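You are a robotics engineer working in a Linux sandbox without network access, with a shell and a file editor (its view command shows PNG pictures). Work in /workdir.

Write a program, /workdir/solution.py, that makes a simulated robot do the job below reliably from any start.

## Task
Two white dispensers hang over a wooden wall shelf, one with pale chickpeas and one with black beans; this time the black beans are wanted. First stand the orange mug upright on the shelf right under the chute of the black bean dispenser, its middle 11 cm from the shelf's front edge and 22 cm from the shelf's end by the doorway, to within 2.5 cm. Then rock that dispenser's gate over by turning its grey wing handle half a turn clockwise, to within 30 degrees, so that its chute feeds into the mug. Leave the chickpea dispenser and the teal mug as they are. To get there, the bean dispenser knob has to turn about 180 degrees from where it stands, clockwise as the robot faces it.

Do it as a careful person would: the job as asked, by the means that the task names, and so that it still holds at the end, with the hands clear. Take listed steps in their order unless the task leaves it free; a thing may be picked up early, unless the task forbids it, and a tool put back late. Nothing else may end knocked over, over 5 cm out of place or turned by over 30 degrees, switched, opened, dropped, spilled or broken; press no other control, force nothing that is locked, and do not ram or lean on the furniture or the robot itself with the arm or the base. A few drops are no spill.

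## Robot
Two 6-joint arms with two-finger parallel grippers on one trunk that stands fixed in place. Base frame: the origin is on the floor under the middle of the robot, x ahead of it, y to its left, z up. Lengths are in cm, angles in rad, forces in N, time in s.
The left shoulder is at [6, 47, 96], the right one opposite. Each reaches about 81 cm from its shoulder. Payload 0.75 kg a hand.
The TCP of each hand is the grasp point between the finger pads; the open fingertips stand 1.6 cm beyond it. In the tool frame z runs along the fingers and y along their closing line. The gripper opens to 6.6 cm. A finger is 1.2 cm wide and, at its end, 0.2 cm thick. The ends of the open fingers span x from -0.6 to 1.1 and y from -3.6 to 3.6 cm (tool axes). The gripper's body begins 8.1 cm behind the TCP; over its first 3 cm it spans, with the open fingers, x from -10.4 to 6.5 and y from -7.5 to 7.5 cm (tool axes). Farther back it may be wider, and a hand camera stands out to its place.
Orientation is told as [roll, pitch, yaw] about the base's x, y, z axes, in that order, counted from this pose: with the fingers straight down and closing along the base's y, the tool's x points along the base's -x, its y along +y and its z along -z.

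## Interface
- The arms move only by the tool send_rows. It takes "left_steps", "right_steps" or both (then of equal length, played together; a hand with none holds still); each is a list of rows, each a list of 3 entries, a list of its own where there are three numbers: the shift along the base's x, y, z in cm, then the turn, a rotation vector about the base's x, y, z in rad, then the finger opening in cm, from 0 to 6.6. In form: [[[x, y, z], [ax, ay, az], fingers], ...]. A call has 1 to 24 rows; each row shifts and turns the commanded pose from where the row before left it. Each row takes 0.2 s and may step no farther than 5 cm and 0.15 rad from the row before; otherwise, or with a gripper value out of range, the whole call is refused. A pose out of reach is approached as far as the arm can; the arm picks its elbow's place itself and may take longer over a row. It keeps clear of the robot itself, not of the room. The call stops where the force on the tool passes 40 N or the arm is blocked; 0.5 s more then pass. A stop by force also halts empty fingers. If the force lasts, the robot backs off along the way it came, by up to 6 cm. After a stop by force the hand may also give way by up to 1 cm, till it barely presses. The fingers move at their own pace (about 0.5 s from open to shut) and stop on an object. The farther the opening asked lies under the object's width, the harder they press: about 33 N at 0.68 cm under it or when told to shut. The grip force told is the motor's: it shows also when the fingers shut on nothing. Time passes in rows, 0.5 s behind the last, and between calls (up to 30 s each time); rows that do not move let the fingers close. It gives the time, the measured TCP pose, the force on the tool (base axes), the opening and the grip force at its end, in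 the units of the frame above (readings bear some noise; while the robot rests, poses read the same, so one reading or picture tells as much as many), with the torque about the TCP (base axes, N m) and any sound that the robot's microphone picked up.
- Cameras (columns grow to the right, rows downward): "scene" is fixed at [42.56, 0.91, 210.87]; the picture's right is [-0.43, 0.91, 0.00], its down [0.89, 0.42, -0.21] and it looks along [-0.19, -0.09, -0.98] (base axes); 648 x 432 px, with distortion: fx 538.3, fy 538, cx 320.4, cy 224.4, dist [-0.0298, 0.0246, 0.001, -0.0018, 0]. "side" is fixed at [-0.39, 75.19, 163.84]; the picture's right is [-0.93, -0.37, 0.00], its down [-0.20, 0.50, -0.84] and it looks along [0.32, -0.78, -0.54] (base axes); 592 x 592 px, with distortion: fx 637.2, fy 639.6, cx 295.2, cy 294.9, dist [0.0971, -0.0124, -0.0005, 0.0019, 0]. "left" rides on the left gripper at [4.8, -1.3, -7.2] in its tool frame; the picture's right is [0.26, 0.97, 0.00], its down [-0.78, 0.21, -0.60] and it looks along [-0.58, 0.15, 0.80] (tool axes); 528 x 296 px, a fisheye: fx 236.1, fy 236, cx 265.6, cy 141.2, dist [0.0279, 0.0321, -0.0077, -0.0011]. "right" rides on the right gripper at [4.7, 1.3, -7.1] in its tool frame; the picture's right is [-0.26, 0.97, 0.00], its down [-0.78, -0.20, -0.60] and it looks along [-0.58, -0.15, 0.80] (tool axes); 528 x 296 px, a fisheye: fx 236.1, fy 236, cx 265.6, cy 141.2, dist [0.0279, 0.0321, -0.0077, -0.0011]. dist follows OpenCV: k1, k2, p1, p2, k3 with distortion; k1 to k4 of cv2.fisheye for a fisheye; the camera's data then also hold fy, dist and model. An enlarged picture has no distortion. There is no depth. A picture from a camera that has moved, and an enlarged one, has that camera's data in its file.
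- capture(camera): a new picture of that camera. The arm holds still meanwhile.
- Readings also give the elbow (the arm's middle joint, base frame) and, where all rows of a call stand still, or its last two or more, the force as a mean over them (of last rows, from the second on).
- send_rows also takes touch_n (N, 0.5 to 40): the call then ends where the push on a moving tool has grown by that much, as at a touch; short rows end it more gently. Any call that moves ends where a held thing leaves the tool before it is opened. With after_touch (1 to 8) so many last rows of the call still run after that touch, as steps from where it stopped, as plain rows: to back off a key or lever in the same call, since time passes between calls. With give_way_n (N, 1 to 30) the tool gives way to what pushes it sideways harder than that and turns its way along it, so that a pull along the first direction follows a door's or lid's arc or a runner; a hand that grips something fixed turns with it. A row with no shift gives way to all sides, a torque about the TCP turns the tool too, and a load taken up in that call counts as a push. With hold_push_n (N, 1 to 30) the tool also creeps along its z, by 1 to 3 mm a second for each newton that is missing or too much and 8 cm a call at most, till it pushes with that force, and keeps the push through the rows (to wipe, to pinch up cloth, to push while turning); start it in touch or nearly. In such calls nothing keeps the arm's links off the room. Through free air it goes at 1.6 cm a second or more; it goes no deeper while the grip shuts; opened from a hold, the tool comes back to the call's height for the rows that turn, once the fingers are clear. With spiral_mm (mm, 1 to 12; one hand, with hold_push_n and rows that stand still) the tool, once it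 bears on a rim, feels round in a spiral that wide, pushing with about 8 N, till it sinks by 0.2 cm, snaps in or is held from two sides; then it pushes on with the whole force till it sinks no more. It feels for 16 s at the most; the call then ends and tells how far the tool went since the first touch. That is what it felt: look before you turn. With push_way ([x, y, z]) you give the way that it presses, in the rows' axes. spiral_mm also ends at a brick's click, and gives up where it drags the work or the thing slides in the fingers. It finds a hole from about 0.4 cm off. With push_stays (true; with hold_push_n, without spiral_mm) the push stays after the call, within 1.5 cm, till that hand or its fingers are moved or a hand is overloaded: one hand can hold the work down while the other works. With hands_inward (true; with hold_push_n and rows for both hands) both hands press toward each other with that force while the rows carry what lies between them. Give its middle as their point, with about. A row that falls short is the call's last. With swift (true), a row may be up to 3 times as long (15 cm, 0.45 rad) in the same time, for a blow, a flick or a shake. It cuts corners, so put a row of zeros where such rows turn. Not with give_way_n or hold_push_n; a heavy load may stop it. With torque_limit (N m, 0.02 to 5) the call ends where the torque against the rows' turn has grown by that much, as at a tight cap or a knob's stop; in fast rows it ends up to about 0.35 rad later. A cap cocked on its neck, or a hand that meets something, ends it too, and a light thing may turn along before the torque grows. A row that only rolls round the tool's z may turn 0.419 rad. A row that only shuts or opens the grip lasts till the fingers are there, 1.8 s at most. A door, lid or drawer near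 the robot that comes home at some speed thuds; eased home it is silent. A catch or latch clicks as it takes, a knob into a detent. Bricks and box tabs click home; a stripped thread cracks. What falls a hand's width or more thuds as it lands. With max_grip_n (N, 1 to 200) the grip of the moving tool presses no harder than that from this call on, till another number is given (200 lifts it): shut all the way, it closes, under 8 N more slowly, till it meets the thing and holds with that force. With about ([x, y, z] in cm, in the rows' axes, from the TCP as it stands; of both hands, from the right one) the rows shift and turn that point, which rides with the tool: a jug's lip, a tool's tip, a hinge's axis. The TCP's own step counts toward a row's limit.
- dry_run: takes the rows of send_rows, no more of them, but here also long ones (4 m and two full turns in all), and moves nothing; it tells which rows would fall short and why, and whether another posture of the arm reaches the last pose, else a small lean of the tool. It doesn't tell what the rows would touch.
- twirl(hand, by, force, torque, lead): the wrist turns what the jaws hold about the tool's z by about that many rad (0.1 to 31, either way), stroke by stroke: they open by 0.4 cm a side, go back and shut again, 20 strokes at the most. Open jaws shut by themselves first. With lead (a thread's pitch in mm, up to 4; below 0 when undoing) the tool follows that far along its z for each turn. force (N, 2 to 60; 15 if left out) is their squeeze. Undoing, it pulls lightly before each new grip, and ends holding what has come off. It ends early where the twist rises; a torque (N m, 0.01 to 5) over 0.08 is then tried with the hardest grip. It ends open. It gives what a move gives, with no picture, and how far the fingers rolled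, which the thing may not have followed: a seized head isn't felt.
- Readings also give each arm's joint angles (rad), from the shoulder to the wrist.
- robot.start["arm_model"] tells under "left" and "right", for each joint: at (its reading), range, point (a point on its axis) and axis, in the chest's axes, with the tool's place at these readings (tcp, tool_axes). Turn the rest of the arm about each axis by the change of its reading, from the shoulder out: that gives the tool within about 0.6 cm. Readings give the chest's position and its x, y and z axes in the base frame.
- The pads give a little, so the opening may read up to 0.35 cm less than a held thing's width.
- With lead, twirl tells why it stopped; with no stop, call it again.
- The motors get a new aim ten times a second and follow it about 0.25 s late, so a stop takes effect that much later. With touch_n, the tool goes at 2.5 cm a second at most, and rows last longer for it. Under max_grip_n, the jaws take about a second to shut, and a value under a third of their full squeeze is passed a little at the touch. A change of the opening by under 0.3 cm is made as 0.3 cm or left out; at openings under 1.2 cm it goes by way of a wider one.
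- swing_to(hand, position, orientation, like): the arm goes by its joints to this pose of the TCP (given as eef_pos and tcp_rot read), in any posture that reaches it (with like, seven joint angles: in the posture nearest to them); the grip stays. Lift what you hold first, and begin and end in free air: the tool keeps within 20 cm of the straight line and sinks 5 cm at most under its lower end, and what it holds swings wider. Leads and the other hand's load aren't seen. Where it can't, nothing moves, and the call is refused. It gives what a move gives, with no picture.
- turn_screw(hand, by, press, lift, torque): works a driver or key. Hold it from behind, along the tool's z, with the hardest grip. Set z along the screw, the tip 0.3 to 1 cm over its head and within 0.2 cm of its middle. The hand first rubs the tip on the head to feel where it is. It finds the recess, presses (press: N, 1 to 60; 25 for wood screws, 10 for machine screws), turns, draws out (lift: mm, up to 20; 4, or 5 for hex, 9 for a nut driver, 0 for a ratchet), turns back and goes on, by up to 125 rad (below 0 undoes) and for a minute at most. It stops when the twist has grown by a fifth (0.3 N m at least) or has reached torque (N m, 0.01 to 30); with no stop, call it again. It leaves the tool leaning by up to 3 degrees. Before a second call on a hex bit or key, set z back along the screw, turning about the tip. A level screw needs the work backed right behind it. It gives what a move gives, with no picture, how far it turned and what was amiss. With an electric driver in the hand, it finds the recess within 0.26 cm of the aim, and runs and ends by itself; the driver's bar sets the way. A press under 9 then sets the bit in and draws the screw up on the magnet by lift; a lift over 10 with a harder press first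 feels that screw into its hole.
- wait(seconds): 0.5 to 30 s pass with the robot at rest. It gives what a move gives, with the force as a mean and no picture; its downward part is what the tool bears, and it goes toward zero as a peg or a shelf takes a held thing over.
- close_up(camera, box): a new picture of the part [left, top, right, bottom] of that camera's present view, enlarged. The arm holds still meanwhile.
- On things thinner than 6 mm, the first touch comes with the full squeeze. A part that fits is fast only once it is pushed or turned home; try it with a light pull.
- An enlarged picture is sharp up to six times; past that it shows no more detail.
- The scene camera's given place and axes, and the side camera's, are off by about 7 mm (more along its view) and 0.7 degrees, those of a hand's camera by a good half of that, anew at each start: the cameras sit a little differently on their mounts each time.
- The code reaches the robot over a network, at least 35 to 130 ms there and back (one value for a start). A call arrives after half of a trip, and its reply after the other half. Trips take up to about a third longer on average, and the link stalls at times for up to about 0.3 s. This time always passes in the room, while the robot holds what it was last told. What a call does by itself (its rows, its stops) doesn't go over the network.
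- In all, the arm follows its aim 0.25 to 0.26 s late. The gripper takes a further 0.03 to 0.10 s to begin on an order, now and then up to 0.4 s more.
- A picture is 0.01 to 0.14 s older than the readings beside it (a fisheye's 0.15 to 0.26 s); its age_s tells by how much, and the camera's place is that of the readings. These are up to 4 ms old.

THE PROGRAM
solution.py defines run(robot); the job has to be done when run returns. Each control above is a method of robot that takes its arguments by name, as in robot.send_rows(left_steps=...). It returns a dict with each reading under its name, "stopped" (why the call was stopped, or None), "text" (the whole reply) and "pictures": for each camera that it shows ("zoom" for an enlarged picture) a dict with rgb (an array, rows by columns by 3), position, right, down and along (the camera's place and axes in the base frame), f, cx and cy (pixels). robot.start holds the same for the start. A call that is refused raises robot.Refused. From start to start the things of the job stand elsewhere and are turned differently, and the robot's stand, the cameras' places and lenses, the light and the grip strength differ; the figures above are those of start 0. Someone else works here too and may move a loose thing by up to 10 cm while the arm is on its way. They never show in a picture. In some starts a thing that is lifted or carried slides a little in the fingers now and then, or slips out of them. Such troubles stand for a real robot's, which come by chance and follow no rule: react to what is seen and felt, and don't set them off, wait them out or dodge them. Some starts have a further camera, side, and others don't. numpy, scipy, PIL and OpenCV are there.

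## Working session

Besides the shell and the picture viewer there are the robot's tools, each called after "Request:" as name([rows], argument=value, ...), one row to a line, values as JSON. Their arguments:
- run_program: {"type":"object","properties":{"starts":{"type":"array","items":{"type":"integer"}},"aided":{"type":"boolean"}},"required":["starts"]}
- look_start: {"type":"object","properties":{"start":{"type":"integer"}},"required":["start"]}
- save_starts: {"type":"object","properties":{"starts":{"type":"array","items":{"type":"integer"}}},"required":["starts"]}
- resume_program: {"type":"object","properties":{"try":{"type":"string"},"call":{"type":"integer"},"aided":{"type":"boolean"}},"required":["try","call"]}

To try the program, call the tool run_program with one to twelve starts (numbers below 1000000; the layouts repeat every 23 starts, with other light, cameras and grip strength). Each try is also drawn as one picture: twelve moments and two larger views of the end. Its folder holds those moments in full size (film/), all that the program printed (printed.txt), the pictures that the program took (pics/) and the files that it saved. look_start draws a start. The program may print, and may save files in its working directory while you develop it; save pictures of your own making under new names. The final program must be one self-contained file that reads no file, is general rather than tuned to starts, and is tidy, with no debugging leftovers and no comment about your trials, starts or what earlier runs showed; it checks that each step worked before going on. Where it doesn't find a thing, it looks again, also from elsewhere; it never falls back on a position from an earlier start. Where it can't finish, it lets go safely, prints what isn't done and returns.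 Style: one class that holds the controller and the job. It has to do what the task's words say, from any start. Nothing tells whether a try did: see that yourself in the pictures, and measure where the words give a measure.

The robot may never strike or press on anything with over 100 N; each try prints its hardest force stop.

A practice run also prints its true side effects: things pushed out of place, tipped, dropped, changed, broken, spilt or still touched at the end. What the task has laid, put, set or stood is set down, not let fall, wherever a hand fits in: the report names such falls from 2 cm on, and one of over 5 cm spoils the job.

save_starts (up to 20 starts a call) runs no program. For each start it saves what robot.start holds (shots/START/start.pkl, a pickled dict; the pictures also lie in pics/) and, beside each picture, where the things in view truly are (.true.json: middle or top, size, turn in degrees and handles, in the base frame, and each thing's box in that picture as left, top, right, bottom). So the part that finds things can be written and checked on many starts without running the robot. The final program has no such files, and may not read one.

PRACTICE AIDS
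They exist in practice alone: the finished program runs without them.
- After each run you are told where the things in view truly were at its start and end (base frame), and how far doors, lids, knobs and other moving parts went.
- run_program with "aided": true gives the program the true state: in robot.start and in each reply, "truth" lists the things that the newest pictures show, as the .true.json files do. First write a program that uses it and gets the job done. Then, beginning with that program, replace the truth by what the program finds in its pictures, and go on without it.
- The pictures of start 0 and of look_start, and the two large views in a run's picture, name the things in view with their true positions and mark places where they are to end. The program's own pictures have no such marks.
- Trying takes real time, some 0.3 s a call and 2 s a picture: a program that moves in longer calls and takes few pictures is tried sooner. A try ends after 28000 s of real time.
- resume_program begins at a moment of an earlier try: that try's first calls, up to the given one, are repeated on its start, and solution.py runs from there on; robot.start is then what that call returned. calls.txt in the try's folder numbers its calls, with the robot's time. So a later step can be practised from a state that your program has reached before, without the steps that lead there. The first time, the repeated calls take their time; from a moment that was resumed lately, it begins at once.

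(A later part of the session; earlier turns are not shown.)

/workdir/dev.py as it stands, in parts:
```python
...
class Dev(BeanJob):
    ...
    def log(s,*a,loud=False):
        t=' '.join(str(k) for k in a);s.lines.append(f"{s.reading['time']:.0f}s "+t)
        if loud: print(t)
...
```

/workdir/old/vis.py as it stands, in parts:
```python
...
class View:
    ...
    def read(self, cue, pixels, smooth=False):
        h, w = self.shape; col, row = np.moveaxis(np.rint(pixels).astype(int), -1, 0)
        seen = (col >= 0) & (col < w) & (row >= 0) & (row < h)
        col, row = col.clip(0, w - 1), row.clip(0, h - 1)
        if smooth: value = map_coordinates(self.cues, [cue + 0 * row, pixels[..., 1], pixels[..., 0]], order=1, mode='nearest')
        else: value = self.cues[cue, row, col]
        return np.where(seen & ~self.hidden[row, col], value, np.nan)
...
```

Request:
run_program(starts=[200,201,202,203,204,205,206,207,208,209,210,211])

```text
start 200: the program ran to its end; ended at 190 s after 107 calls; force stops 0; side effects: none; picture: runs/027_start200/film.png
truly, at the start (base frame, cm): orange beaker middle [51.2, -13.0, 100.3], turned 90.0 degrees; dispenser shelf top [57.4, 4.0, 96.0], turned 90.0 degrees; bean dispenser knob middle [53.2, -10.0, 116.5], turned to 0.0 degrees (shut 0.0, open 360.0); chickpea dispenser knob middle [53.2, 20.0, 116.5], turned to 0.0 degrees (shut 0.0, open 360.0); open bag of peanuts middle [28.0, 80.6, 85.7], turned 0.0 degrees; open bag of peanuts middle [41.0, 80.6, 85.7], turned 0.0 degrees
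truly, at the end (base frame, cm): orange beaker middle [59.2, -8.8, 100.3], turned 123.0 degrees; dispenser shelf top [57.4, 4.0, 96.0], turned 90.0 degrees; bean dispenser knob middle [53.2, -10.0, 116.5], turned to 179.0 degrees (shut 0.0, open 360.0); chickpea dispenser knob middle [53.2, 20.0, 116.5], turned to 0.0 degrees (shut 0.0, open 360.0); open bag of peanuts middle [28.0, 80.6, 85.7], turned 0.0 degrees; open bag of peanuts middle [41.0, 80.6, 85.7], turned 0.0 degrees; open bag of peanuts middle [15.0, 80.6, 85.7], turned 0.0 degrees
truly, parts that move: bean dispenser knob turns from 0 (shut) to 360 (open) degrees: 0 at the start, 0 to 179 on the way, 179 at the end; chickpea dispenser knob turns from 0 (shut) to 360 (open) degrees: 0 at the start, 0 to 0 on the way, 0 at the end; top left odds drawer slides from 0 (shut) to 188 (open) mm: 0 at the start, 0 to 0 on the way, 0 at the end; top right odds drawer slides from 0 (shut) to 188 (open) mm: 0 at the start, 0 to 0 on the way, 0 at the end
took [-7.7  -5.   91.03] 1.3 L0 h-30/62n -61>-31@1,-1 w 0.99 room 2.8 F 25
  released w 0.96 room 2.6 F 29
wing right [  1.2   -0.41 122.44] w 0.99 [-7.41  0.07 20.38]
  turned 178 w 0.99 F 11
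end [  1.23  -0.34 122.35] teal [  0.14  24.72 289.02] 190s cpu 30

start 201: the program ran to its end; ended at 219 s after 126 calls; force stops 0; side effects: none; picture: runs/027_start201/film.png
truly, at the start (base frame, cm): orange beaker middle [49.6, 3.6, 100.3], turned 90.0 degrees; bean dispenser knob middle [48.2, -10.0, 116.5], turned to 0.0 degrees (shut 0.0, open 360.0); chickpea dispenser knob middle [48.2, 20.0, 116.5], turned to 0.0 degrees (shut 0.0, open 360.0); teal beaker middle [54.6, 25.1, 100.3], turned -70.0 degrees; open bag of peanuts middle [36.0, 80.6, 85.7], turned 0.0 degrees; open bag of peanuts middle [23.0, 80.6, 85.7], turned 0.0 degrees
truly, at the end (base frame, cm): orange beaker middle [54.2, -8.8, 100.3], turned 89.0 degrees; dispenser shelf top [52.4, 4.0, 96.0], turned 90.0 degrees; bean dispenser knob middle [48.2, -10.0, 116.5], turned to 180.0 degrees (shut 0.0, open 360.0); chickpea dispenser knob middle [48.2, 20.0, 116.5], turned to 0.0 degrees (shut 0.0, open 360.0); teal beaker middle [54.6, 25.1, 100.3], turned -70.0 degrees; open bag of peanuts middle [36.0, 80.6, 85.7], turned 0.0 degrees; open bag of peanuts middle [23.0, 80.6, 85.7], turned 0.0 degrees
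truly, parts that move: bean dispenser knob turns from 0 (shut) to 360 (open) degrees: 0 at the start, 0 to 180 on the way, 180 at the end; chickpea dispenser knob turns from 0 (shut) to 360 (open) degrees: 0 at the start, 0 to 0 on the way, 0 at the end; top left odds drawer slides from 0 (shut) to 188 (open) mm: 0 at the start, 0 to 0 on the way, 0 at the end; top right odds drawer slides from 0 (shut) to 188 (open) mm: 0 at the start, 0 to 0 on the way, 0 at the end
  released w 2.6 room 4.6 F 14
Looking again: the mug is not where it was.
took [-1.36  5.04 87.12] 1.4 L0 h-45/62n -46>-46@0,-1 w 0.92 room 2.4 F 17
  released w 0.92 room 2.6 F 25
wing right [ 0.14 -0.78 88.4 ] w 1.0 [-7.67 -0.02 20.55]
  turned 179 w 1.0 F 19
end [ 0.22 -0.71 88.93] teal [  0.1   36.8  289.31] 219s cpu 35

start 202: the program ran to its end; ended at 301 s after 166 calls; force stops 0; side effects: none; picture: runs/027_start202/film.png
truly, at the start (base frame, cm): orange beaker middle [52.5, 4.4, 100.3], turned 90.0 degrees; dispenser shelf top [47.4, -1.0, 96.0], turned 90.0 degrees; bean dispenser knob middle [43.2, -15.0, 116.5], turned to 0.0 degrees (shut 0.0, open 360.0); teal beaker middle [49.6, 23.8, 100.3], turned -70.0 degrees; chickpea dispenser knob middle [43.2, 15.0, 116.5], turned to 0.0 degrees (shut 0.0, open 360.0); open bag of peanuts middle [31.0, 75.6, 85.7], turned 0.0 degrees; open bag of peanuts middle [18.0, 75.6, 85.7], turned 0.0 degrees
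truly, at the end (base frame, cm): orange beaker middle [49.2, -13.8, 100.3], turned 81.0 degrees; dispenser shelf top [47.4, -1.0, 96.0], turned 90.0 degrees; bean dispenser knob middle [43.2, -15.0, 116.5], turned to 179.1 degrees (shut 0.0, open 360.0); teal beaker middle [49.6, 23.8, 100.3], turned -70.0 degrees; chickpea dispenser knob middle [43.2, 15.0, 116.5], turned to 0.0 degrees (shut 0.0, open 360.0); open bag of peanuts middle [31.0, 75.6, 85.7], turned 0.0 degrees; open bag of peanuts middle [18.0, 75.6, 85.7], turned 0.0 degrees
truly, parts that move: bean dispenser knob turns from 0 (shut) to 360 (open) degrees: 0 at the start, 0 to 179.1 on the way, 179.1 at the end; chickpea dispenser knob turns from 0 (shut) to 360 (open) degrees: 0 at the start, 0 to 0 on the way, 0 at the end; top left odds drawer slides from 0 (shut) to 188 (open) mm: 0 at the start, 0 to 0 on the way, 0 at the end; top right odds drawer slides from 0 (shut) to 188 (open) mm: 0 at the start, 0 to 0 on the way, 0 at the end
took [ 3.51 17.74 89.49] 3.4 L0 rim-90/45f -14>1@-6,20 w 0.55 room 3.0 F 34
  released w 0.47 room 3.3 F 38
  released w 6.58 room 9.0 F 15
Looking again: the mug is not where it was.
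took [-2.66 13.59 94.31] 1.5 L0 h-60/62n -25>-40@0,-1 w 0.96 room 2.4 F 15
  released w 0.94 room 2.2 F 26
wing right [-0.1  -0.75 80.99] w 0.99 [-7.49  0.01 20.61]
  turned 179 w 0.99 F 16
end [-0.08 -0.69 81.14] teal [ 0.61 41.39  0.48]? 301s cpu 48

start 203: the program ran to its end; ended at 211 s after 136 calls; force stops 0; side effects: none; picture: runs/027_start203/film.png
truly, at the start (base frame, cm): orange beaker middle [52.5, 5.1, 100.3], turned 90.0 degrees; dispenser shelf top [52.4, 4.0, 96.0], turned 90.0 degrees; bean dispenser knob middle [48.2, -10.0, 116.5], turned to 0.0 degrees (shut 0.0, open 360.0); chickpea dispenser knob middle [48.2, 20.0, 116.5], turned to 0.0 degrees (shut 0.0, open 360.0); teal beaker middle [54.6, 25.5, 100.3], turned -70.0 degrees; open bag of peanuts middle [36.0, 80.6, 85.7], turned 0.0 degrees; open bag of peanuts middle [23.0, 80.6, 85.7], turned 0.0 degrees
truly, at the end (base frame, cm): orange beaker middle [54.2, -8.6, 100.3], turned 84.0 degrees; dispenser shelf top [52.4, 4.0, 96.0], turned 90.0 degrees; bean dispenser knob middle [48.2, -10.0, 116.5], turned to 178.7 degrees (shut 0.0, open 360.0); chickpea dispenser knob middle [48.2, 20.0, 116.5], turned to 0.0 degrees (shut 0.0, open 360.0); teal beaker middle [54.6, 25.5, 100.3], turned -70.0 degrees; open bag of peanuts middle [36.0, 80.6, 85.7], turned 0.0 degrees; open bag of peanuts middle [23.0, 80.6, 85.7], turned 0.0 degrees
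truly, parts that move: bean dispenser knob turns from 0 (shut) to 360 (open) degrees: 0 at the start, 0 to 178.7 on the way, 178.7 at the end; chickpea dispenser knob turns from 0 (shut) to 360 (open) degrees: 0 at the start, 0 to 0 on the way, 0 at the end; top left odds drawer slides from 0 (shut) to 188 (open) mm: 0 at the start, 0 to 0 on the way, 0 at the end; top right odds drawer slides from 0 (shut) to 188 (open) mm: 0 at the start, 0 to 0 on the way, 0 at the end
Looking again: the orange mug and its handle were not seen.
took [-1.25 12.99 82.47] 1.7 L0 h-75/62n -15>-30@0,-1 w 0.72 room 1.7 F 16
  released w 0.72 room 1.7 F 29
wing right [ 0.03 -0.51 82.91] w 1.0 [-7.49  0.   20.5 ]
  turned 178 w 1.0 F 19
end [ 0.01 -0.5  83.53] teal [  0.17  37.28 290.44] 211s cpu 36

start 204: the program ran to its end; ended at 263 s after 154 calls; force stops 0; side effects: none; picture: runs/027_start204/film.png
truly, at the start (base frame, cm): orange beaker middle [51.4, 8.0, 100.3], turned 90.0 degrees; dispenser shelf top [52.4, 4.0, 96.0], turned 90.0 degrees; bean dispenser knob middle [48.2, -10.0, 116.5], turned to 0.0 degrees (shut 0.0, open 360.0); chickpea dispenser knob middle [48.2, 20.0, 116.5], turned to 0.0 degrees (shut 0.0, open 360.0); teal beaker middle [54.6, 25.3, 100.3], turned -70.0 degrees; open bag of peanuts middle [36.0, 80.6, 85.7], turned 0.0 degrees; open bag of peanuts middle [23.0, 80.6, 85.7], turned 0.0 degrees
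truly, at the end (base frame, cm): orange beaker middle [53.6, -8.8, 100.3], turned 133.0 degrees; dispenser shelf top [52.4, 4.0, 96.0], turned 90.0 degrees; bean dispenser knob middle [48.2, -10.0, 116.5], turned to 179.6 degrees (shut 0.0, open 360.0); chickpea dispenser knob middle [48.2, 20.0, 116.5], turned to 0.0 degrees (shut 0.0, open 360.0); teal beaker middle [54.6, 25.3, 100.3], turned -70.0 degrees; open bag of peanuts middle [36.0, 80.6, 85.7], turned 0.0 degrees; open bag of peanuts middle [23.0, 80.6, 85.7], turned 0.0 degrees
truly, parts that move: bean dispenser knob turns from 0 (shut) to 360 (open) degrees: 0 at the start, 0 to 179.6 on the way, 179.6 at the end; chickpea dispenser knob turns from 0 (shut) to 360 (open) degrees: 0 at the start, 0 to 0 on the way, 0 at the end; top left odds drawer slides from 0 (shut) to 188 (open) mm: 0 at the start, 0 to 0 on the way, 0 at the end; top right odds drawer slides from 0 (shut) to 188 (open) mm: 0 at the start, 0 to 0 on the way, 0 at the end
took [-2.74 15.88 89.98] 1.9 L0 h-75/70f -14>1@1,-1 w 0.84 room 3.8 F 15
  released w 0.84 room 3.1 F 33
took [ -1.8   -0.08 133.03] 1.0 L0 h-15/55f -32>-32@1,-1 w 0.88 room 3.5 F 21
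  released w 0.88 room 3.4 F 26
wing right [  0.79  -0.35 132.66] w 0.99 [-7.63 -0.01 20.5 ]
  turned 179 w 0.99 F 24
end [  0.79  -0.3  133.82] teal [  0.05  37.09 289.44] 263s cpu 39

start 205: the program ran to its end; ended at 362 s after 215 calls; force stops 0; side effects: none; picture: runs/027_start205/film.png
truly, at the start (base frame, cm): orange beaker middle [51.7, 7.5, 100.3], turned 90.0 degrees; dispenser shelf top [52.4, 4.0, 96.0], turned 90.0 degrees; bean dispenser knob middle [48.2, -10.0, 116.5], turned to 0.0 degrees (shut 0.0, open 360.0); teal beaker middle [54.6, 34.0, 100.3], turned -70.0 degrees; chickpea dispenser knob middle [48.2, 20.0, 116.5], turned to 0.0 degrees (shut 0.0, open 360.0); open bag of peanuts middle [36.0, 80.6, 85.7], turned 0.0 degrees; open bag of peanuts middle [23.0, 80.6, 85.7], turned 0.0 degrees
truly, at the end (base frame, cm): orange beaker middle [54.2, -8.6, 100.3], turned 99.0 degrees; dispenser shelf top [52.4, 4.0, 96.0], turned 90.0 degrees; bean dispenser knob middle [48.2, -10.0, 116.5], turned to 179.5 degrees (shut 0.0, open 360.0); teal beaker middle [54.6, 34.0, 100.3], turned -70.0 degrees; chickpea dispenser knob middle [48.2, 20.0, 116.5], turned to 0.0 degrees (shut 0.0, open 360.0); open bag of peanuts middle [36.0, 80.6, 85.7], turned 0.0 degrees; open bag of peanuts middle [23.0, 80.6, 85.7], turned 0.0 degrees
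truly, parts that move: bean dispenser knob turns from 0 (shut) to 360 (open) degrees: 0 at the start, 0 to 179.5 on the way, 179.5 at the end; chickpea dispenser knob turns from 0 (shut) to 360 (open) degrees: 0 at the start, 0 to 0 on the way, 0 at the end; top left odds drawer slides from 0 (shut) to 188 (open) mm: 0 at the start, 0 to 0 on the way, 0 at the end; top right odds drawer slides from 0 (shut) to 188 (open) mm: 0 at the start, 0 to 0 on the way, 0 at the end
  released w 6.6 room 5.9 F 16
Looking again: the mug is not where it was.
took [ 2.52 19.97 88.65] 3.4 L0 rim-90/45f 2>2@-6,20 w 0.49 room 2.4 F 29
  released w 0.49 room 2.2 F 33
Looking again: there is no way to carry the mug.
took [-0.51 17.61 57.23] 3.6 L0 rim-90/45f -17>13@-6,20 w 0.58 room 3.5 F 23
  released w 0.55 room 3.5 F 34
took [-5.65 19.67 85.49] 2.0 L0 h-75/70f -21>-6@0,-1 w 0.82 room 4.0 F 14
  released w 0.82 room 2.4 F 30
wing right [ 0.46 -0.57 99.38] w 0.99 [-7.48 -0.01 20.64]
  turned 179 w 0.99 F 21
end [ 0.46 -0.53 99.73] teal [  0.04  45.59 290.54] 362s cpu 56

start 206: the program ran to its end; ended at 339 s after 193 calls; force stops 5, the hardest at 40 N; side effects: none; picture: runs/027_start206/film.png
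truly, at the start (base frame, cm): orange beaker middle [48.7, 11.2, 100.3], turned 90.0 degrees; dispenser shelf top [52.4, 9.0, 96.0], turned 90.0 degrees; bean dispenser knob middle [48.2, -5.0, 116.5], turned to 0.0 degrees (shut 0.0, open 360.0); chickpea dispenser knob middle [48.2, 25.0, 116.5], turned to 0.0 degrees (shut 0.0, open 360.0); teal beaker middle [54.6, 35.6, 100.3], turned -70.0 degrees
truly, at the end (base frame, cm): orange beaker middle [53.7, -4.5, 100.3], turned 117.0 degrees; dispenser shelf top [52.4, 9.0, 96.0], turned 90.0 degrees; bean dispenser knob middle [48.2, -5.0, 116.5], turned to 180.5 degrees (shut 0.0, open 360.0); chickpea dispenser knob middle [48.2, 25.0, 116.5], turned to 0.0 degrees (shut 0.0, open 360.0); teal beaker middle [54.6, 35.6, 100.3], turned -70.0 degrees
truly, parts that move: bean dispenser knob turns from 0 (shut) to 360 (open) degrees: 0 at the start, -0.2 to 180.5 on the way, 180.5 at the end; chickpea dispenser knob turns from 0 (shut) to 360 (open) degrees: 0 at the start, 0 to 0 on the way, 0 at the end; top left odds drawer slides from 0 (shut) to 188 (open) mm: 0 at the start, 0 to 0 on the way, 0 at the end; top right odds drawer slides from 0 (shut) to 188 (open) mm: 0 at the start, 0 to 0 on the way, 0 at the end
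took [-5.1  13.75 90.63] 1.3 L0 h-60/70f -31>-1@1,-1 w 0.84 room 3.9 F 16
  released w 0.78 room 2.2 F 26
STOP stopped in row 7 (left hand): the force on the tool passed its limit at 40 N (the readings are from after the stop); the commanded pose is now the measured one
Looking again: stopped in row 7 (left hand): the force on the tool passed its limit at 40 N (the readings are from after the stop); the commanded pose is now the measured one.
STOP stopped (left hand): the force on the tool passed its limit at 40 N (the readings are from after the stop); the commanded pose is now the measured one
Looking again: stopped (left hand): the force on the tool passed its limit at 40 N (the readings are from after the stop); the commanded pose is now the measured one.
STOP stopped (left hand): the force on the tool passed its limit at 40 N (the readings are from after the stop); the commanded pose is now the measured one
Looking again: stopped (left hand): the force on the tool passed its limit at 40 N (the readings are from after the stop); the commanded pose is now the measured one.
took [ -0.68  -0.38 118.01] 1.1 L0 h-30/55f -31>-31@1,-1 w 0.87 room 3.4 F 21
  released w 0.87 room 3.3 F 24
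wing left [  0.51  -1.18 116.99] w 0.99 [-7.47 -0.02 20.4 ]
STOP stopped in row 10 (left hand): the force on the tool passed its limit at 40 N (the readings are from after the stop); the commanded pose is now the measured one
  turned 141 w 0.99 F 23
STOP stopped in row 1 (left hand): the force on the tool passed its limit at 40 N (the readings are from after the stop); the commanded pose is now the measured one
Looking again: stopped in row 10 (left hand): the force on the tool passed its limit at 40 N (the readings are from after the stop); the commanded pose is now the measured one.
wing left [  0.57  -1.23 118.09] w 0.99 [-7.45 -0.02 20.41]
  turned 180 w 0.99 F 27
end [  0.54  -1.19 118.16] teal [  0.24  42.45 287.56] 339s cpu 48

start 207: the program ran to its end; ended at 191 s after 107 calls; force stops 0; side effects: none; picture: runs/027_start207/film.png
truly, at the start (base frame, cm): orange beaker middle [41.6, -2.2, 100.3], turned 90.0 degrees; dispenser shelf top [47.4, -1.0, 96.0], turned 90.0 degrees; bean dispenser knob middle [43.2, -15.0, 116.5], turned to 0.0 degrees (shut 0.0, open 360.0); teal beaker middle [49.6, 23.4, 100.3], turned -70.0 degrees; chickpea dispenser knob middle [43.2, 15.0, 116.5], turned to 0.0 degrees (shut 0.0, open 360.0); open bag of peanuts middle [31.0, 75.6, 85.7], turned 0.0 degrees; open bag of peanuts middle [18.0, 75.6, 85.7], turned 0.0 degrees
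truly, at the end (base frame, cm): orange beaker middle [48.7, -13.8, 100.3], turned 120.0 degrees; dispenser shelf top [47.4, -1.0, 96.0], turned 90.0 degrees; bean dispenser knob middle [43.2, -15.0, 116.5], turned to 179.3 degrees (shut 0.0, open 360.0); teal beaker middle [49.6, 23.4, 100.3], turned -70.0 degrees; chickpea dispenser knob middle [43.2, 15.0, 116.5], turned to 0.0 degrees (shut 0.0, open 360.0)
truly, parts that move: bean dispenser knob turns from 0 (shut) to 360 (open) degrees: 0 at the start, 0 to 179.3 on the way, 179.3 at the end; chickpea dispenser knob turns from 0 (shut) to 360 (open) degrees: 0 at the start, 0 to 0 on the way, 0 at the end; top left odds drawer slides from 0 (shut) to 188 (open) mm: 0 at the start, 0 to 0 on the way, 0 at the end; top right odds drawer slides from 0 (shut) to 188 (open) mm: 0 at the start, 0 to 0 on the way, 0 at the end
took [-7.33 10.7  89.75] 1.2 L0 h-45/70f -46>-16@1,-1 w 0.85 room 3.8 F 14
  released w 0.85 room 3.6 F 25
wing right [  0.67  -0.58 120.39] w 0.99 [-7.57 -0.04 20.78]
  turned 179 w 0.99 F 20
end [  0.7   -0.48 120.6 ] teal [ 0.38 40.52 -0.68]? 191s cpu 27

start 208: the program ran to its end; ended at 253 s after 145 calls; force stops 0; side effects: none; picture: runs/027_start208/film.png
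truly, at the start (base frame, cm): orange beaker middle [48.7, 6.5, 100.3], turned 90.0 degrees; dispenser shelf top [52.4, 4.0, 96.0], turned 90.0 degrees; bean dispenser knob middle [48.2, -10.0, 116.5], turned to 0.0 degrees (shut 0.0, open 360.0); chickpea dispenser knob middle [48.2, 20.0, 116.5], turned to 0.0 degrees (shut 0.0, open 360.0); teal beaker middle [54.6, 22.8, 100.3], turned -70.0 degrees; open bag of peanuts middle [36.0, 80.6, 85.7], turned 0.0 degrees; open bag of peanuts middle [23.0, 80.6, 85.7], turned 0.0 degrees
truly, at the end (base frame, cm): orange beaker middle [54.7, -8.8, 100.3], turned 60.0 degrees; dispenser shelf top [52.4, 4.0, 96.0], turned 90.0 degrees; bean dispenser knob middle [48.2, -10.0, 116.5], turned to 178.6 degrees (shut 0.0, open 360.0); chickpea dispenser knob middle [48.2, 20.0, 116.5], turned to 0.0 degrees (shut 0.0, open 360.0); teal beaker middle [54.6, 22.8, 100.3], turned -70.0 degrees; open bag of peanuts middle [36.0, 80.6, 85.7], turned 0.0 degrees; open bag of peanuts middle [23.0, 80.6, 85.7], turned 0.0 degrees
truly, parts that move: bean dispenser knob turns from 0 (shut) to 360 (open) degrees: 0 at the start, 0 to 178.6 on the way, 178.6 at the end; chickpea dispenser knob turns from 0 (shut) to 360 (open) degrees: 0 at the start, 0 to 0 on the way, 0 at the end; top left odds drawer slides from 0 (shut) to 188 (open) mm: 0 at the start, 0 to 0 on the way, 0 at the end; top right odds drawer slides from 0 (shut) to 188 (open) mm: 0 at the start, 0 to 0 on the way, 0 at the end
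took [-5.12 14.46 87.64] 1.4 L0 h-60/62n -30>-30@0,-1 w 0.82 room 2.4 F 14
  released w 0.82 room 2.3 F 18
Looking again: there is no way to carry the mug.
took [-5.09 14.61 85.56] 1.5 L0 h-75/62n -16>-46@-0,-1 w 0.89 room 3.3 F 15
  released w 0.82 room 2.8 F 30
wing right [-0.32 -0.55 59.27] w 0.99 [-7.37 -0.01 20.63]
  turned 178 w 1.0 F 17
end [-0.33 -0.5  59.68] teal [ -0.    34.34 289.62] 253s cpu 37

start 209: the program ran to its end; ended at 299 s after 168 calls; force stops 0; side effects: none; picture: runs/027_start209/film.png
truly, at the start (base frame, cm): orange beaker middle [46.5, 25.9, 100.3], turned 90.0 degrees; dispenser shelf top [47.4, 19.0, 96.0], turned 90.0 degrees; bean dispenser knob middle [43.2, 5.0, 116.5], turned to 0.0 degrees (shut 0.0, open 360.0); chickpea dispenser knob middle [43.2, 35.0, 116.5], turned to 0.0 degrees (shut 0.0, open 360.0); teal beaker middle [49.6, 46.2, 100.3], turned -70.0 degrees
truly, at the end (base frame, cm): orange beaker middle [48.2, 5.1, 100.3], turned 134.0 degrees; dispenser shelf top [47.4, 19.0, 96.0], turned 90.0 degrees; bean dispenser knob middle [43.2, 5.0, 116.5], turned to 179.1 degrees (shut 0.0, open 360.0); chickpea dispenser knob middle [43.2, 35.0, 116.5], turned to 0.0 degrees (shut 0.0, open 360.0); teal beaker middle [49.6, 46.2, 100.3], turned -70.0 degrees
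truly, parts that move: bean dispenser knob turns from 0 (shut) to 360 (open) degrees: 0 at the start, -0.1 to 179.1 on the way, 179.1 at the end; chickpea dispenser knob turns from 0 (shut) to 360 (open) degrees: 0 at the start, 0 to 0 on the way, 0 at the end; top left odds drawer slides from 0 (shut) to 188 (open) mm: 0 at the start, 0 to 0 on the way, 0 at the end; top right odds drawer slides from 0 (shut) to 188 (open) mm: 0 at the start, 0 to 0 on the way, 0 at the end
  released w 2.59 room 6.0 F 14
Looking again: the mug is not where it was.
took [ 2.39 14.02 87.8 ] 2.4 L0 rim90/15f 43>88@-6,20 w 0.24 room 2.9 F 30
  released w 0.24 room 3.7 F 25
took [ -6.1   21.19 138.05] 1.2 L0 h-30/70f -12>-12@1,-1 w 0.88 room 3.9 F 12
  released w 0.8 room 2.7 F 18
wing left [  0.4   -1.18 132.68] w 0.98 [-7.49  0.04 20.54]
  turned 179 w 0.98 F 19
end [  0.49  -1.27 133.46] teal [  0.2   42.92 288.02] 299s cpu 38

start 210: the program ran to its end; ended at 180 s after 104 calls; force stops 0; side effects: none; picture: runs/027_start210/film.png
truly, at the start (base frame, cm): orange beaker middle [52.4, -1.1, 100.3], turned 90.0 degrees; dispenser shelf top [52.4, 4.0, 96.0], turned 90.0 degrees; bean dispenser knob middle [48.2, -10.0, 116.5], turned to 0.0 degrees (shut 0.0, open 360.0); chickpea dispenser knob middle [48.2, 20.0, 116.5], turned to 0.0 degrees (shut 0.0, open 360.0); teal beaker middle [58.4, 18.3, 100.3], turned -70.0 degrees; open bag of peanuts middle [36.0, 80.6, 85.7], turned 0.0 degrees; open bag of peanuts middle [23.0, 80.6, 85.7], turned 0.0 degrees
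truly, at the end (base frame, cm): orange beaker middle [54.2, -9.0, 100.3], turned 91.0 degrees; dispenser shelf top [52.4, 4.0, 96.0], turned 90.0 degrees; bean dispenser knob middle [48.2, -10.0, 116.5], turned to 179.7 degrees (shut 0.0, open 360.0); chickpea dispenser knob middle [48.2, 20.0, 116.5], turned to 0.0 degrees (shut 0.0, open 360.0); teal beaker middle [58.4, 18.3, 100.3], turned -70.0 degrees; open bag of peanuts middle [36.0, 80.6, 85.7], turned 0.0 degrees; open bag of peanuts middle [23.0, 80.6, 85.7], turned 0.0 degrees
truly, parts that move: bean dispenser knob turns from 0 (shut) to 360 (open) degrees: 0 at the start, 0 to 179.7 on the way, 179.7 at the end; chickpea dispenser knob turns from 0 (shut) to 360 (open) degrees: 0 at the start, 0 to 0 on the way, 0 at the end; top left odds drawer slides from 0 (shut) to 188 (open) mm: 0 at the start, 0 to 0 on the way, 0 at the end; top right odds drawer slides from 0 (shut) to 188 (open) mm: 0 at the start, 0 to 0 on the way, 0 at the end
took [-1.57  6.86 88.35] 1.3 L0 h-60/62n -30>-30@0,-1 w 0.9 room 3.0 F 18
  released w 0.9 room 2.8 F 28
wing right [ 0.05 -1.06 90.97] w 0.97 [-7.61 -0.05 20.51]
  turned 179 w 0.97 F 16
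end [ 0.13 -0.89 90.78] teal [  3.95  29.77 288.37] 180s cpu 30

start 211: the program ran to its end; ended at 168 s after 92 calls; force stops 0; side effects: none; picture: runs/027_start211/film.png
truly, at the start (base frame, cm): orange beaker middle [48.6, 14.2, 100.3], turned 90.0 degrees; dispenser shelf top [52.4, 9.0, 96.0], turned 90.0 degrees; bean dispenser knob middle [48.2, -5.0, 116.5], turned to 0.0 degrees (shut 0.0, open 360.0); chickpea dispenser knob middle [48.2, 25.0, 116.5], turned to 0.0 degrees (shut 0.0, open 360.0); teal beaker middle [54.6, 34.1, 100.3], turned -70.0 degrees
truly, at the end (base frame, cm): orange beaker middle [53.8, -3.5, 100.3], turned 104.0 degrees; dispenser shelf top [52.4, 9.0, 96.0], turned 90.0 degrees; bean dispenser knob middle [48.2, -5.0, 116.5], turned to 179.5 degrees (shut 0.0, open 360.0); chickpea dispenser knob middle [48.2, 25.0, 116.5], turned to 0.0 degrees (shut 0.0, open 360.0); teal beaker middle [54.6, 34.1, 100.3], turned -70.0 degrees
truly, parts that move: bean dispenser knob turns from 0 (shut) to 360 (open) degrees: 0 at the start, 0 to 179.5 on the way, 179.5 at the end; chickpea dispenser knob turns from 0 (shut) to 360 (open) degrees: 0 at the start, 0 to 0 on the way, 0 at the end; top left odds drawer slides from 0 (shut) to 188 (open) mm: 0 at the start, 0 to 0 on the way, 0 at the end; top right odds drawer slides from 0 (shut) to 188 (open) mm: 0 at the start, 0 to 0 on the way, 0 at the end
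took [-5.35 16.78 90.43] 1.4 L0 h-75/70f -16>-1@1,-1 w 0.83 room 3.9 F 15
  released w 0.83 room 3.3 F 24
wing left [  0.22  -0.32 103.03] w 0.99 [-7.61 -0.03 20.56]
  turned 180 w 0.99 F 31
end [  0.24  -0.28 103.33] teal [ 0.3  40.8  -0.73]? 168s cpu 22
```

```bash
cd /workdir && grep -B5 -A1 STOP runs/027_start206/log.txt | grep -v -E 'evidence|follow' | cut -c1-190; echo; grep -v -E '    move|evidence|follow' runs/027_start203/log.txt | head -44 | cut -c1-110
```

```text
145s     move [ 1.36 -0.16  0.11] miss [0.11 0.24 0.12] 0.2 w 6.6
146s   #27 study left orange shelf 183/207 ok [ -0.85  -0.6  117.26]
146s  observe orange True [ -0.85  -0.6  117.26]
149s STOP stopped in row 7 (left hand): the force on the tool passed its limit at 40 N (the readings are from after the stop); the commanded pose is now the measured one
149s survey left
151s STOP stopped (left hand): the force on the tool passed its limit at 40 N (the readings are from after the stop); the commanded pose is now the measured one
151s survey right
154s STOP stopped (left hand): the force on the tool passed its limit at 40 N (the readings are from after the stop); the commanded pose is now the measured one
154s survey left
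--
260s wing left [  0.51  -1.18 116.99] w 0.99 [-7.47 -0.02 20.4 ]
263s    wing w 0.99 F [-4.0, -3.3, 3.1] T [-0.21, -0.07, -0.6] tcp [-7.47 -0.07 20.4 ] q [ 1.2   0.83  0.59  1.62 -1.23  0.96]
266s    wing w 0.99 F [-11.0, 20.6, -0.5] T [-0.08, -0.34, -0.33] tcp [-7.42 -0.03 20.41] q [ 1.2   0.82  0.61  1.63 -1.22  0.44]
269s    wing w 0.99 F [-4.8, 3.4, 1.9] T [-0.17, 0.17, 0.18] tcp [-7.47 -0.01 20.48] q [ 1.2   0.81  0.61  1.64 -1.22 -0.08]
272s    wing w 0.99 F [-9.4, 20.1, -3.7] T [-0.12, -0.33, 0.62] tcp [-7.48  0.01 20.45] q [ 1.2   0.81  0.61  1.64 -1.22 -0.62]
275s STOP stopped in row 10 (left hand): the force on the tool passed its limit at 40 N (the readings are from after the stop); the commanded pose is now the measured one
275s   turned 141 w 0.99 F 23
276s STOP stopped in row 1 (left hand): the force on the tool passed its limit at 40 N (the readings are from after the stop); the commanded pose is now the measured one
278s    rows end q [ 1.23  0.78  0.67  1.65 -1.25 -0.97]

0s   #0 study scene shelf 320/345 ok [ 53.4  -11.13  96.05  -0.02]
0s   #1 study side shelf 413/504 ok [ 53.74 -10.7   96.14  -0.01]
0s   #2 study scene shelf 355/389 ok [ 53.74 -10.7   96.14  -0.01]
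0s   #3 study side shelf 567/669 ok [ 53.74 -10.71  96.13  -0.01]
0s   #4 study scene orange 42/53 ok [-1.47 13.23 -2.76]??
0s   #5 study side orange 80/97 ok [-1.48 13.24 -4.21]??
0s  observe orange False [-1.48 13.24 -4.21]?
0s   #6 study scene teal 50/50 ok [ 0.26 37.04  0.9 ]??
0s   #7 study side teal 66/78 ok [ 0.12 37.23 -9.54]??
0s   #8 study scene teal 52/52 ok [  0.23  37.07 288.46]
0s   #9 study side teal 144/151 ok [  0.12  37.26 288.9 ]
0s  observe teal True [  0.12  37.26 288.9 ]
0s survey right
9s   #10 study right shelf 263/280 ok [ 53.62 -10.55  96.03  -0.01]
9s   #11 study right teal shelf 19/19 FAIL [  0.12  37.27 288.9 ]
9s   #12 study right teal 5/18 FAIL [ 4.  45.8  0. ]?
9s  observe teal False [  0.12  37.27 288.9 ]
9s   #13 study right orange 47/47 ok [-1.46 13.32 -0.12]?
9s  observe orange False [-1.46 13.32 -0.12]?
9s   #14 study scene orange 43/53 ok [-1.49 13.24 -3.32]?
9s   #15 study side orange 40/96 FAIL [-1.49 13.24 -3.32]?
9s   #16 study right orange 47/47 ok [-1.48 13.27 -3.06]?
9s  observe orange False [-1.48 13.27 -3.06]?
17s   #17 study right shelf 201/217 ok [ 53.54 -10.52  95.98  -0.01]
17s   #18 study right teal shelf 61/73 ok [  0.29  37.36 291.26]
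17s  observe teal True [  0.29  37.36 291.26]
17s   #19 study right orange 64/72 ok [-1.5  13.21  0.95]?
17s  observe orange False [-1.5  13.21  0.95]?
17s   #20 study scene orange 40/53 ok [-1.48 13.26 -3.78]?
17s   #21 study side orange 64/96 ok [-1.45 13.25 -3.93]?
17s   #22 study right orange 61/72 ok [-1.46 13.25 -2.86]?
17s  observe orange False [-1.46 13.25 -2.86]?
21s   #23 study right shelf 191/218 ok [ 53.46 -10.51  95.95  -0.01]
21s   #24 study right teal shelf 78/79 ok [  0.2   37.26 290.94]
21s  observe teal True [  0.2   37.26 290.94]
21s   #25 study right orange 36/47 ok [-1.3  13.05  0.5 ]?
21s  observe orange False [-1.3  13.05  0.5 ]?
21s   #26 study scene orange 42/53 ok [-1.52 13.27 -3.17]?
21s   #27 study side orange 0/97 FAIL [-1.52 13.27 -3.17]?
21s   #28 study right orange 34/48 ok [-1.46 13.22 -4.19]?
21s  observe orange False [-1.46 13.22 -4.19]?
29s   #29 study right shelf 179/203 ok [ 53.38 -10.54  95.94  -0.01]
29s   #30 study right teal shelf 55/61 ok [  0.17  37.44 291.04]
29s  observe teal True [  0.17  37.44 291.04]
```

```bash
cd /workdir && awk '/took/{n++} n==1' runs/027_start204/log.txt | cut -c1-110 | head -42; echo; awk '/took/{n++} n==1' runs/027_start205/log.txt | cut -c1-110 | head -24
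```

```text
58s took [-2.74 15.88 89.98] 1.9 L0 h-75/70f -14>1@1,-1 w 0.84 room 3.8 F 15
61s     move [-0.04  0.03  1.6 ] miss [-0.2   0.02  0.39] 0.7 w 0.84
62s     move [-0.2   0.02  0.39] miss [-0.09 -0.22 -0.13] 0.4 w 0.84
65s    rows end q [ 0.84  0.25  1.82 -1.68  0.53 -1.21]
65s     move [-0.21 -1.06 -0.06] miss [ 0.13 -0.04 -0.05] 0.4 w 0.84
68s    rows end q [ 0.88  0.29  1.76 -1.61  0.62 -1.25]
68s     move [-0.08 -1.11 -0.11] miss [-0.09  0.08  0.03] 0.4 w 0.84
72s    rows end q [ 0.94  0.36  1.65 -1.49  0.75 -1.32]
72s     move [-0.42 -1.89  0.03] miss [-0.04 -0.14 -0.04] 0.3 w 0.84
74s     move [-0.18 -1.09 -0.02] miss [0.03 0.03 0.13] 0.5 w 0.84
77s     move [-0.15 -1.05  0.1 ] miss [-0.05 -0.02 -0.09] 0.3 w 0.84
80s     move [ 0.33 -1.92 -0.09] miss [0.02 0.07 0.01] 0.2 w 0.84
82s     move [ 0.39 -1.83  0.01] miss [-0.04  0.03  0.08] 0.3 w 0.84
85s    rows end q [ 1.04  0.64  1.18 -1.3   0.96 -1.52]
85s     move [ 0.33 -1.87  0.08] miss [-0.07 -0.02 -0.  ] 0.3 w 0.84
88s    rows end q [ 1.05  0.71  1.05 -1.25  0.98 -1.59]
88s     move [ 0.29 -1.86 -0.  ] miss [0.08 0.04 0.08] 0.4 w 0.84
91s    rows end q [ 1.06  0.79  0.9  -1.21  1.02 -1.66]
91s     move [ 0.44 -1.81  0.08] miss [-0.02 -0.    0.01] 0.2 w 0.84
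94s    rows end q [ 1.07  0.9   0.7  -1.18  1.06 -1.75]
94s     move [ 0.34 -1.85  0.01] miss [-0.05  0.04  0.11] 0.4 w 0.84
96s     move [ 0.   0.  -0.7] miss [0.05 0.05 0.47] 0.4 w 0.84
98s     move [ 0.    0.   -0.23] miss [-0.02 -0.   -0.06] 0.3 w 0.84
101s     move [-1.41 -0.02  0.51] miss [-0.06 -0.03 -0.64] 0.5 w 2.64
103s     move [-1.47 -0.06 -0.13] miss [ 0.02 -0.02 -0.18] 0.1 w 2.64
106s     move [-1.39 -0.04  0.33] miss [ 0.01  0.01 -0.09] 0.2 w 2.64
108s     move [-1.4  -0.01  0.41] miss [ 0.    0.06 -0.07] 0.1 w 2.64
108s   released w 0.84 room 3.1 F 33
110s   #25 study left orange shelf 215/215 ok [ -1.85  -0.25 133.33]
110s    evidence orange 0.18 max 0.18 at 133
110s  follow orange True [ -1.85  -0.25 133.33]
110s plan [ -1.85  -0.25 133.33] 1.0 L0 h-15/55f -32>-32@1,-1 3s
119s   #26 study left orange shelf 164/165 ok [ -1.9    0.01 133.13]
119s    evidence orange 0.10 max 0.10 at 133
119s  follow orange True [ -1.9    0.01 133.13]
123s     move [ 0.52 -0.18 -1.67] miss [ 0.14 -0.08 -0.08] 0.3 w 3.81
124s   #27 study left orange shelf 152/152 ok [ -1.86  -0.   133.14]
124s    evidence orange 0.09 max 0.09 at 133
124s  follow orange True [ -1.86  -0.   133.14]
127s     move [ 0.57 -0.18 -1.65] miss [-0.09 -0.14  0.21] 0.5 w 3.81
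128s   #28 study left orange shelf 150/150 ok [ -1.8   -0.06 133.36]
128s    evidence orange 0.09 max 0.09 at 133

78s took [ 2.52 19.97 88.65] 3.4 L0 rim-90/45f 2>2@-6,20 w 0.49 room 2.4 F 29
83s    rows end q [ 0.85  1.02  0.3  -0.58  1.43 -2.33]
83s     move [-1.04 -0.08  1.08] miss [-0.48 -0.01  2.87] 2.6 w 3.4
86s    rows end q [ 0.88  0.93  0.37 -0.62  1.42 -2.32]
86s     move [-1.52 -0.09  3.94] miss [-0.23  0.16  0.39] 0.6 w 3.4
88s     move [-1.27  0.08  1.47] miss [-0.16  0.36 -0.57] 0.9 w 3.4
91s     move [-1.2   0.28  0.51] miss [-0.09 -0.12 -0.37] 0.7 w 3.4
93s     move [-0.09 -0.12 -0.37] miss [ 0.18 -0.1   0.06] 0.3 w 3.4
93s   released w 0.49 room 2.2 F 33
93s survey left
100s   #29 study left shelf 173/205 ok [ 53.9  -10.53  95.98  -0.  ]
100s   #30 study left teal shelf 94/103 ok [  0.13  45.8  288.86]
100s    evidence teal 0.41 max 0.41 at 289
100s  follow teal True [  0.13  45.8  288.86]
100s  observe teal True [  0.13  45.8  288.86]
100s  follow orange False [ 2.52 19.97 88.66]??
100s   #31 study left orange 82/90 ok [-0.31 17.61 -4.95]??
100s    evidence orange -0.00 max 0.18 at 61
100s  observe orange False [-0.31 17.61 -4.95]?
100s  follow orange False [-0.31 17.61 -4.95]?
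100s   #32 study scene orange 62/87 ok [-0.23 17.47 -1.5 ]?
100s   #33 study side orange 80/90 ok [-0.25 17.48 -2.97]?
100s   #34 study left orange 81/90 ok [-0.26 17.51 -1.6 ]?
100s    evidence orange -0.06 max 1.16 at 58
```

```bash
cd /workdir && grep -E 'evidence orange' runs/027_start203/log.txt | head -16 | awk '{printf "%s:%s@%s ",$1,$6,$8}'; echo; cat > t23.py <<'EOF'
import re,glob,numpy as np
n=0
for f in sorted(glob.glob('/workdir/runs/01[89]*/log.txt')+glob.glob('/workdir/runs/0[2-9]*/log.txt')):
    L=open(f).read().split('\n');took=None;rel=False
    for l in L:
        m=re.search(r'took \[(.*?)\] \S+ (\S+) (\S+) (\S+)>(\S+)@(\S+),(\S+) w (\S+)',l)
        if m: took=m;rel=False;mv=[]
        elif took and 'released' in l: rel=True
        elif took and not rel and ' move ' in l: mv.append(l)
        elif took and rel and re.search('(follow|observe) orange True',l):
            p=np.array(re.search(r'\[(.*?)\]',l)[1].split(),float);s=np.array(took[1].split(),float);e=np.array([float(took[6]),float(took[7]),s[2]+float(took[5])-float(took[4])]);d=p-e;d[2]=(d[2]+180)%360-180;n+=1
            if np.hypot(*d[:2])>1.4 or abs(d[2])>8: print(f[14:-8],took[2],took[3],'w',took[8],'end',e.round(),'off',d.round(1))
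            took=None
print(n)
EOF
python t23.py
```

```text
0s:0.11@92 9s:0.00@36 9s:0.11@93 17s:0.05@91 17s:0.07@87 21s:0.02@90 21s:-0.00@86 29s:0.00@22 29s:0.11@90 33s:0.01@89 33s:0.14@91 37s:0.00@87 37s:0.09@88 47s:0.33@89 52s:0.45@90 64s:0.38@90 
018_start10 L0 h-90/62n w 0.86 end [-0. -1. 40.] off [-0.4  0.5 10.3]
019_start17 L0 h-60/70f w 0.83 end [  1.  -1. 120.] off [-4.1  2.1 22.3]
019_start8 L0 h-60/62n w 0.82 end [ 0. -1. 88.] off [0.2 0.3 9.7]
021_start7 L0 rim-90/58f w 0.68 end [ -6.  20. 120.] off [  0.4  -0.9 -25.2]
022_start15 L0 h-90/62n w 0.81 end [ -6.   8. 131.] off [-0.1  0.8  9.8]
026_start134 L0 h-75/62n w 0.74 end [ 0. -1. 69.] off [-0.   0.4  9. ]
027_start202 L0 rim-90/45f w 0.55 end [ -6.  20. 104.] off [  0.3  -0.5 -12.1]
027_start203 L0 h-75/62n w 0.72 end [ 0. -1. 67.] off [ 0.1  0.3 14.2]
027_start204 L0 h-75/70f w 0.84 end [  1.  -1. 105.] off [-2.8  0.8 28.4]
027_start205 L0 rim-90/45f w 0.49 end [-6. 20. 89.] off [  5.8  -2.4 -30.3]
027_start206 L0 h-60/70f w 0.84 end [  1.  -1. 121.] off [-1.6  0.  -2.7]
027_start208 L0 h-60/62n w 0.82 end [ 0. -1. 88.] off [-5.4 15.7  0.9]
59
```

View /workdir/runs/027_start203/dbg0.jpg

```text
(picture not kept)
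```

```bash
cd /workdir && cat > t24.py <<'EOF'
import re,glob,numpy as np
V=lambda s:np.array(s.split(),float)
for f in sorted(glob.glob('/workdir/runs/019*/log.txt')+glob.glob('/workdir/runs/02[5-9]*/log.txt')+glob.glob('/workdir/runs/03*/log.txt')):
    took=None
    for l in open(f):
        m=re.search(r'took \[(.*?)\] \S+ (\S+) (\S+) (\S+)>(\S+)@(\S+),(\S+) w (\S+)',l)
        if m: took=m;low=[];wd=[]
        elif took and ' move ' in l:
            a,b=map(V,re.findall(r'\[(.*?)\]',l));w=float(l.split()[-1])
            if w<2 and abs(a[:2]).max()<.005: low.append(f'{a[2]:.1f}({b[2]:+.1f})')
            if w>2: wd.append(f'{-b[2]:+.1f}')
        elif took and 'released' in l:
            print(f[14:-8].replace('start',''),took[3],' '.join(low),'| rise',' '.join(wd[:3]));took=None
EOF
python t24.py
```

```text
019_13 h-60/70f -0.7(+0.1) -0.5(-0.3) -0.3(+0.0) | rise +0.3 +0.1 +0.0
019_16 h-45/70f -0.7(-0.5) -0.7(+0.4) -0.5(-0.4) -0.4(+0.0) | rise +0.4 +0.0 +0.2
019_17 h-60/70f -0.7(-0.1) -0.7(+0.9) | rise +1.0 +0.1 +0.3
019_17 h0/55f -0.6(+0.0) | rise +0.4 +0.4 -0.1
019_19 h-75/70f -0.7(+0.3) -0.5(-0.3) -0.3(-0.0) | rise -0.1 +0.1 +0.1
019_2 h-90/70f -0.7(+0.0) -0.7(+0.1) | rise -0.1 +0.1 +0.1
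019_3 h-60/62n -0.7(-0.2) -0.7(-0.1) -0.3(-0.1) | rise -0.5 +0.2 +0.1
019_4 h-60/70f -0.7(+0.1) -0.6(-0.2) -0.2(-0.2) -0.2(-0.1) | rise -0.4 -0.1 +0.1
019_5 h-75/70f -0.7(+0.0) -0.7(+0.0) | rise +0.1 +0.1 +0.1
019_6 h-90/70f -0.7(-0.1) -0.7(+0.0) -0.2(-0.0) | rise -0.3 +0.3 -0.2
019_8 h-60/62n -0.7(-0.1) -0.7(+0.0) -0.2(-0.2) -0.2(-0.1) | rise -0.5 +0.3 +0.1
019_9 h-60/70f -0.7(-0.1) -0.7(-0.4) -0.4(-0.1) -0.1(-0.1) | rise -0.6 +0.1 +0.4
025_126 h-60/70f -0.7(-0.2) -0.5(+0.0) | rise +0.4 +0.2 +0.1
025_127 h-90/62n -0.7(+0.0) -0.7(-0.1) -0.2(-0.0) | rise +0.1 +0.1 +0.1
025_127 h-30/55f -0.7(-0.1) -0.7(-0.0) | rise +0.2 +0.4 -0.7
025_134 h-60/70f -0.7(+0.2) -0.6(-0.2) -0.2(-0.0) | rise -0.1 +0.1 +0.2
026_103 h-75/70f -0.7(+0.4) -0.5(-0.3) -0.3(+0.1) | rise -0.6 +0.2 +0.1
026_107 h-90/70f -0.7(+0.3) -0.6(-0.2) -0.2(+0.2) | rise +0.3 +0.3 +0.1
026_107 h-75/70f -0.7(+0.6) -0.3(+0.0) | rise +0.3 +0.3 +0.2
026_108 h-30/62n -0.7(+0.1) -0.7(-0.3) -0.3(-0.1) -0.1(+0.1) | rise -0.2 +0.1 +0.2
026_113 h-75/70f -0.7(+0.2) -0.7(+0.1) | rise +0.2 +0.1 +0.1
026_121 h-45/62n -0.7(-0.3) -0.7(-0.1) -0.6(-0.0) | rise -0.2 +0.0 +0.3
026_134 h-75/62n -0.7(-0.1) -0.7(-0.0) | rise +0.0 +0.2 +0.1
027_200 h-30/62n -0.7(+0.3) -0.5(-0.3) -0.3(-0.2) -0.2(+0.2) | rise -0.1 +0.2 +0.1
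027_201 h-45/62n -0.7(+0.0) -0.7(-0.1) -0.2(-0.2) -0.2(-0.0) | rise +0.1 +0.0 +0.1
027_202 rim-90/45f -0.7(-0.1) -0.7(-0.3) -0.5(-0.5) -0.5(-0.6) -0.6(-0.6) -0.6(-0.5) | rise -1.4 -0.7 +0.0
027_202 h-60/62n -0.7(-0.2) -0.7(-0.1) -0.2(-0.1) | rise -0.1 +0.1 +0.1
027_203 h-75/62n -0.7(+0.1) -0.6(-0.1) | rise +0.1 -0.1 +0.3
027_204 h-75/70f -0.7(+0.5) -0.2(-0.1) | rise +0.6 +0.2 +0.1
027_204 h-15/55f -0.7(-0.2) -0.7(+0.3) | rise +0.3 +0.2 +0.1
027_205 rim-90/45f  | rise -2.9 -0.4 +0.6
027_205 rim-90/45f -0.7(+0.1) -0.7(+0.1) -0.2(-0.3) -0.3(-0.3) -0.3(-0.3) -0.3(-0.3) | rise -0.5 -0.3 +0.2
027_205 h-75/70f -0.7(+0.2) -0.5(-0.0) | rise +0.2 +0.2 +0.2
027_206 h-60/70f -0.7(-0.6) -0.7(-0.6) -0.7(-0.3) -0.7(-0.3) -0.4(-0.2) -0.2(+0.0) | rise -1.7 -0.3 +0.3
027_206 h-30/55f -0.7(+0.1) -0.7(-0.1) -0.3(+0.0) | rise +0.1 +0.2 -0.1
027_207 h-45/70f -0.7(+0.2) -0.4(+0.0) | rise +0.5 -0.1 +0.4
027_208 h-60/62n  | rise +0.3 +0.1 +0.1
027_208 h-75/62n -0.7(+0.1) -0.7(-0.1) -0.2(-0.1) -0.1(-0.1) | rise -0.1 -0.0 +0.3
027_209 rim90/15f -0.7(-0.2) -0.7(+0.1) | rise +0.0 +0.0 -0.1
027_209 h-30/70f -0.7(-0.6) -0.7(-0.1) -0.7(-0.2) -0.3(-0.3) -0.3(-0.1) | rise -0.1 +0.1 +0.1
027_210 h-60/62n -0.7(-0.2) -0.7(+0.1) -0.3(-0.1) | rise +0.1 -0.0 +0.1
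027_211 h-75/70f -0.7(+0.1) -0.7(-0.1) | rise +0.1 +0.2 +0.0
```

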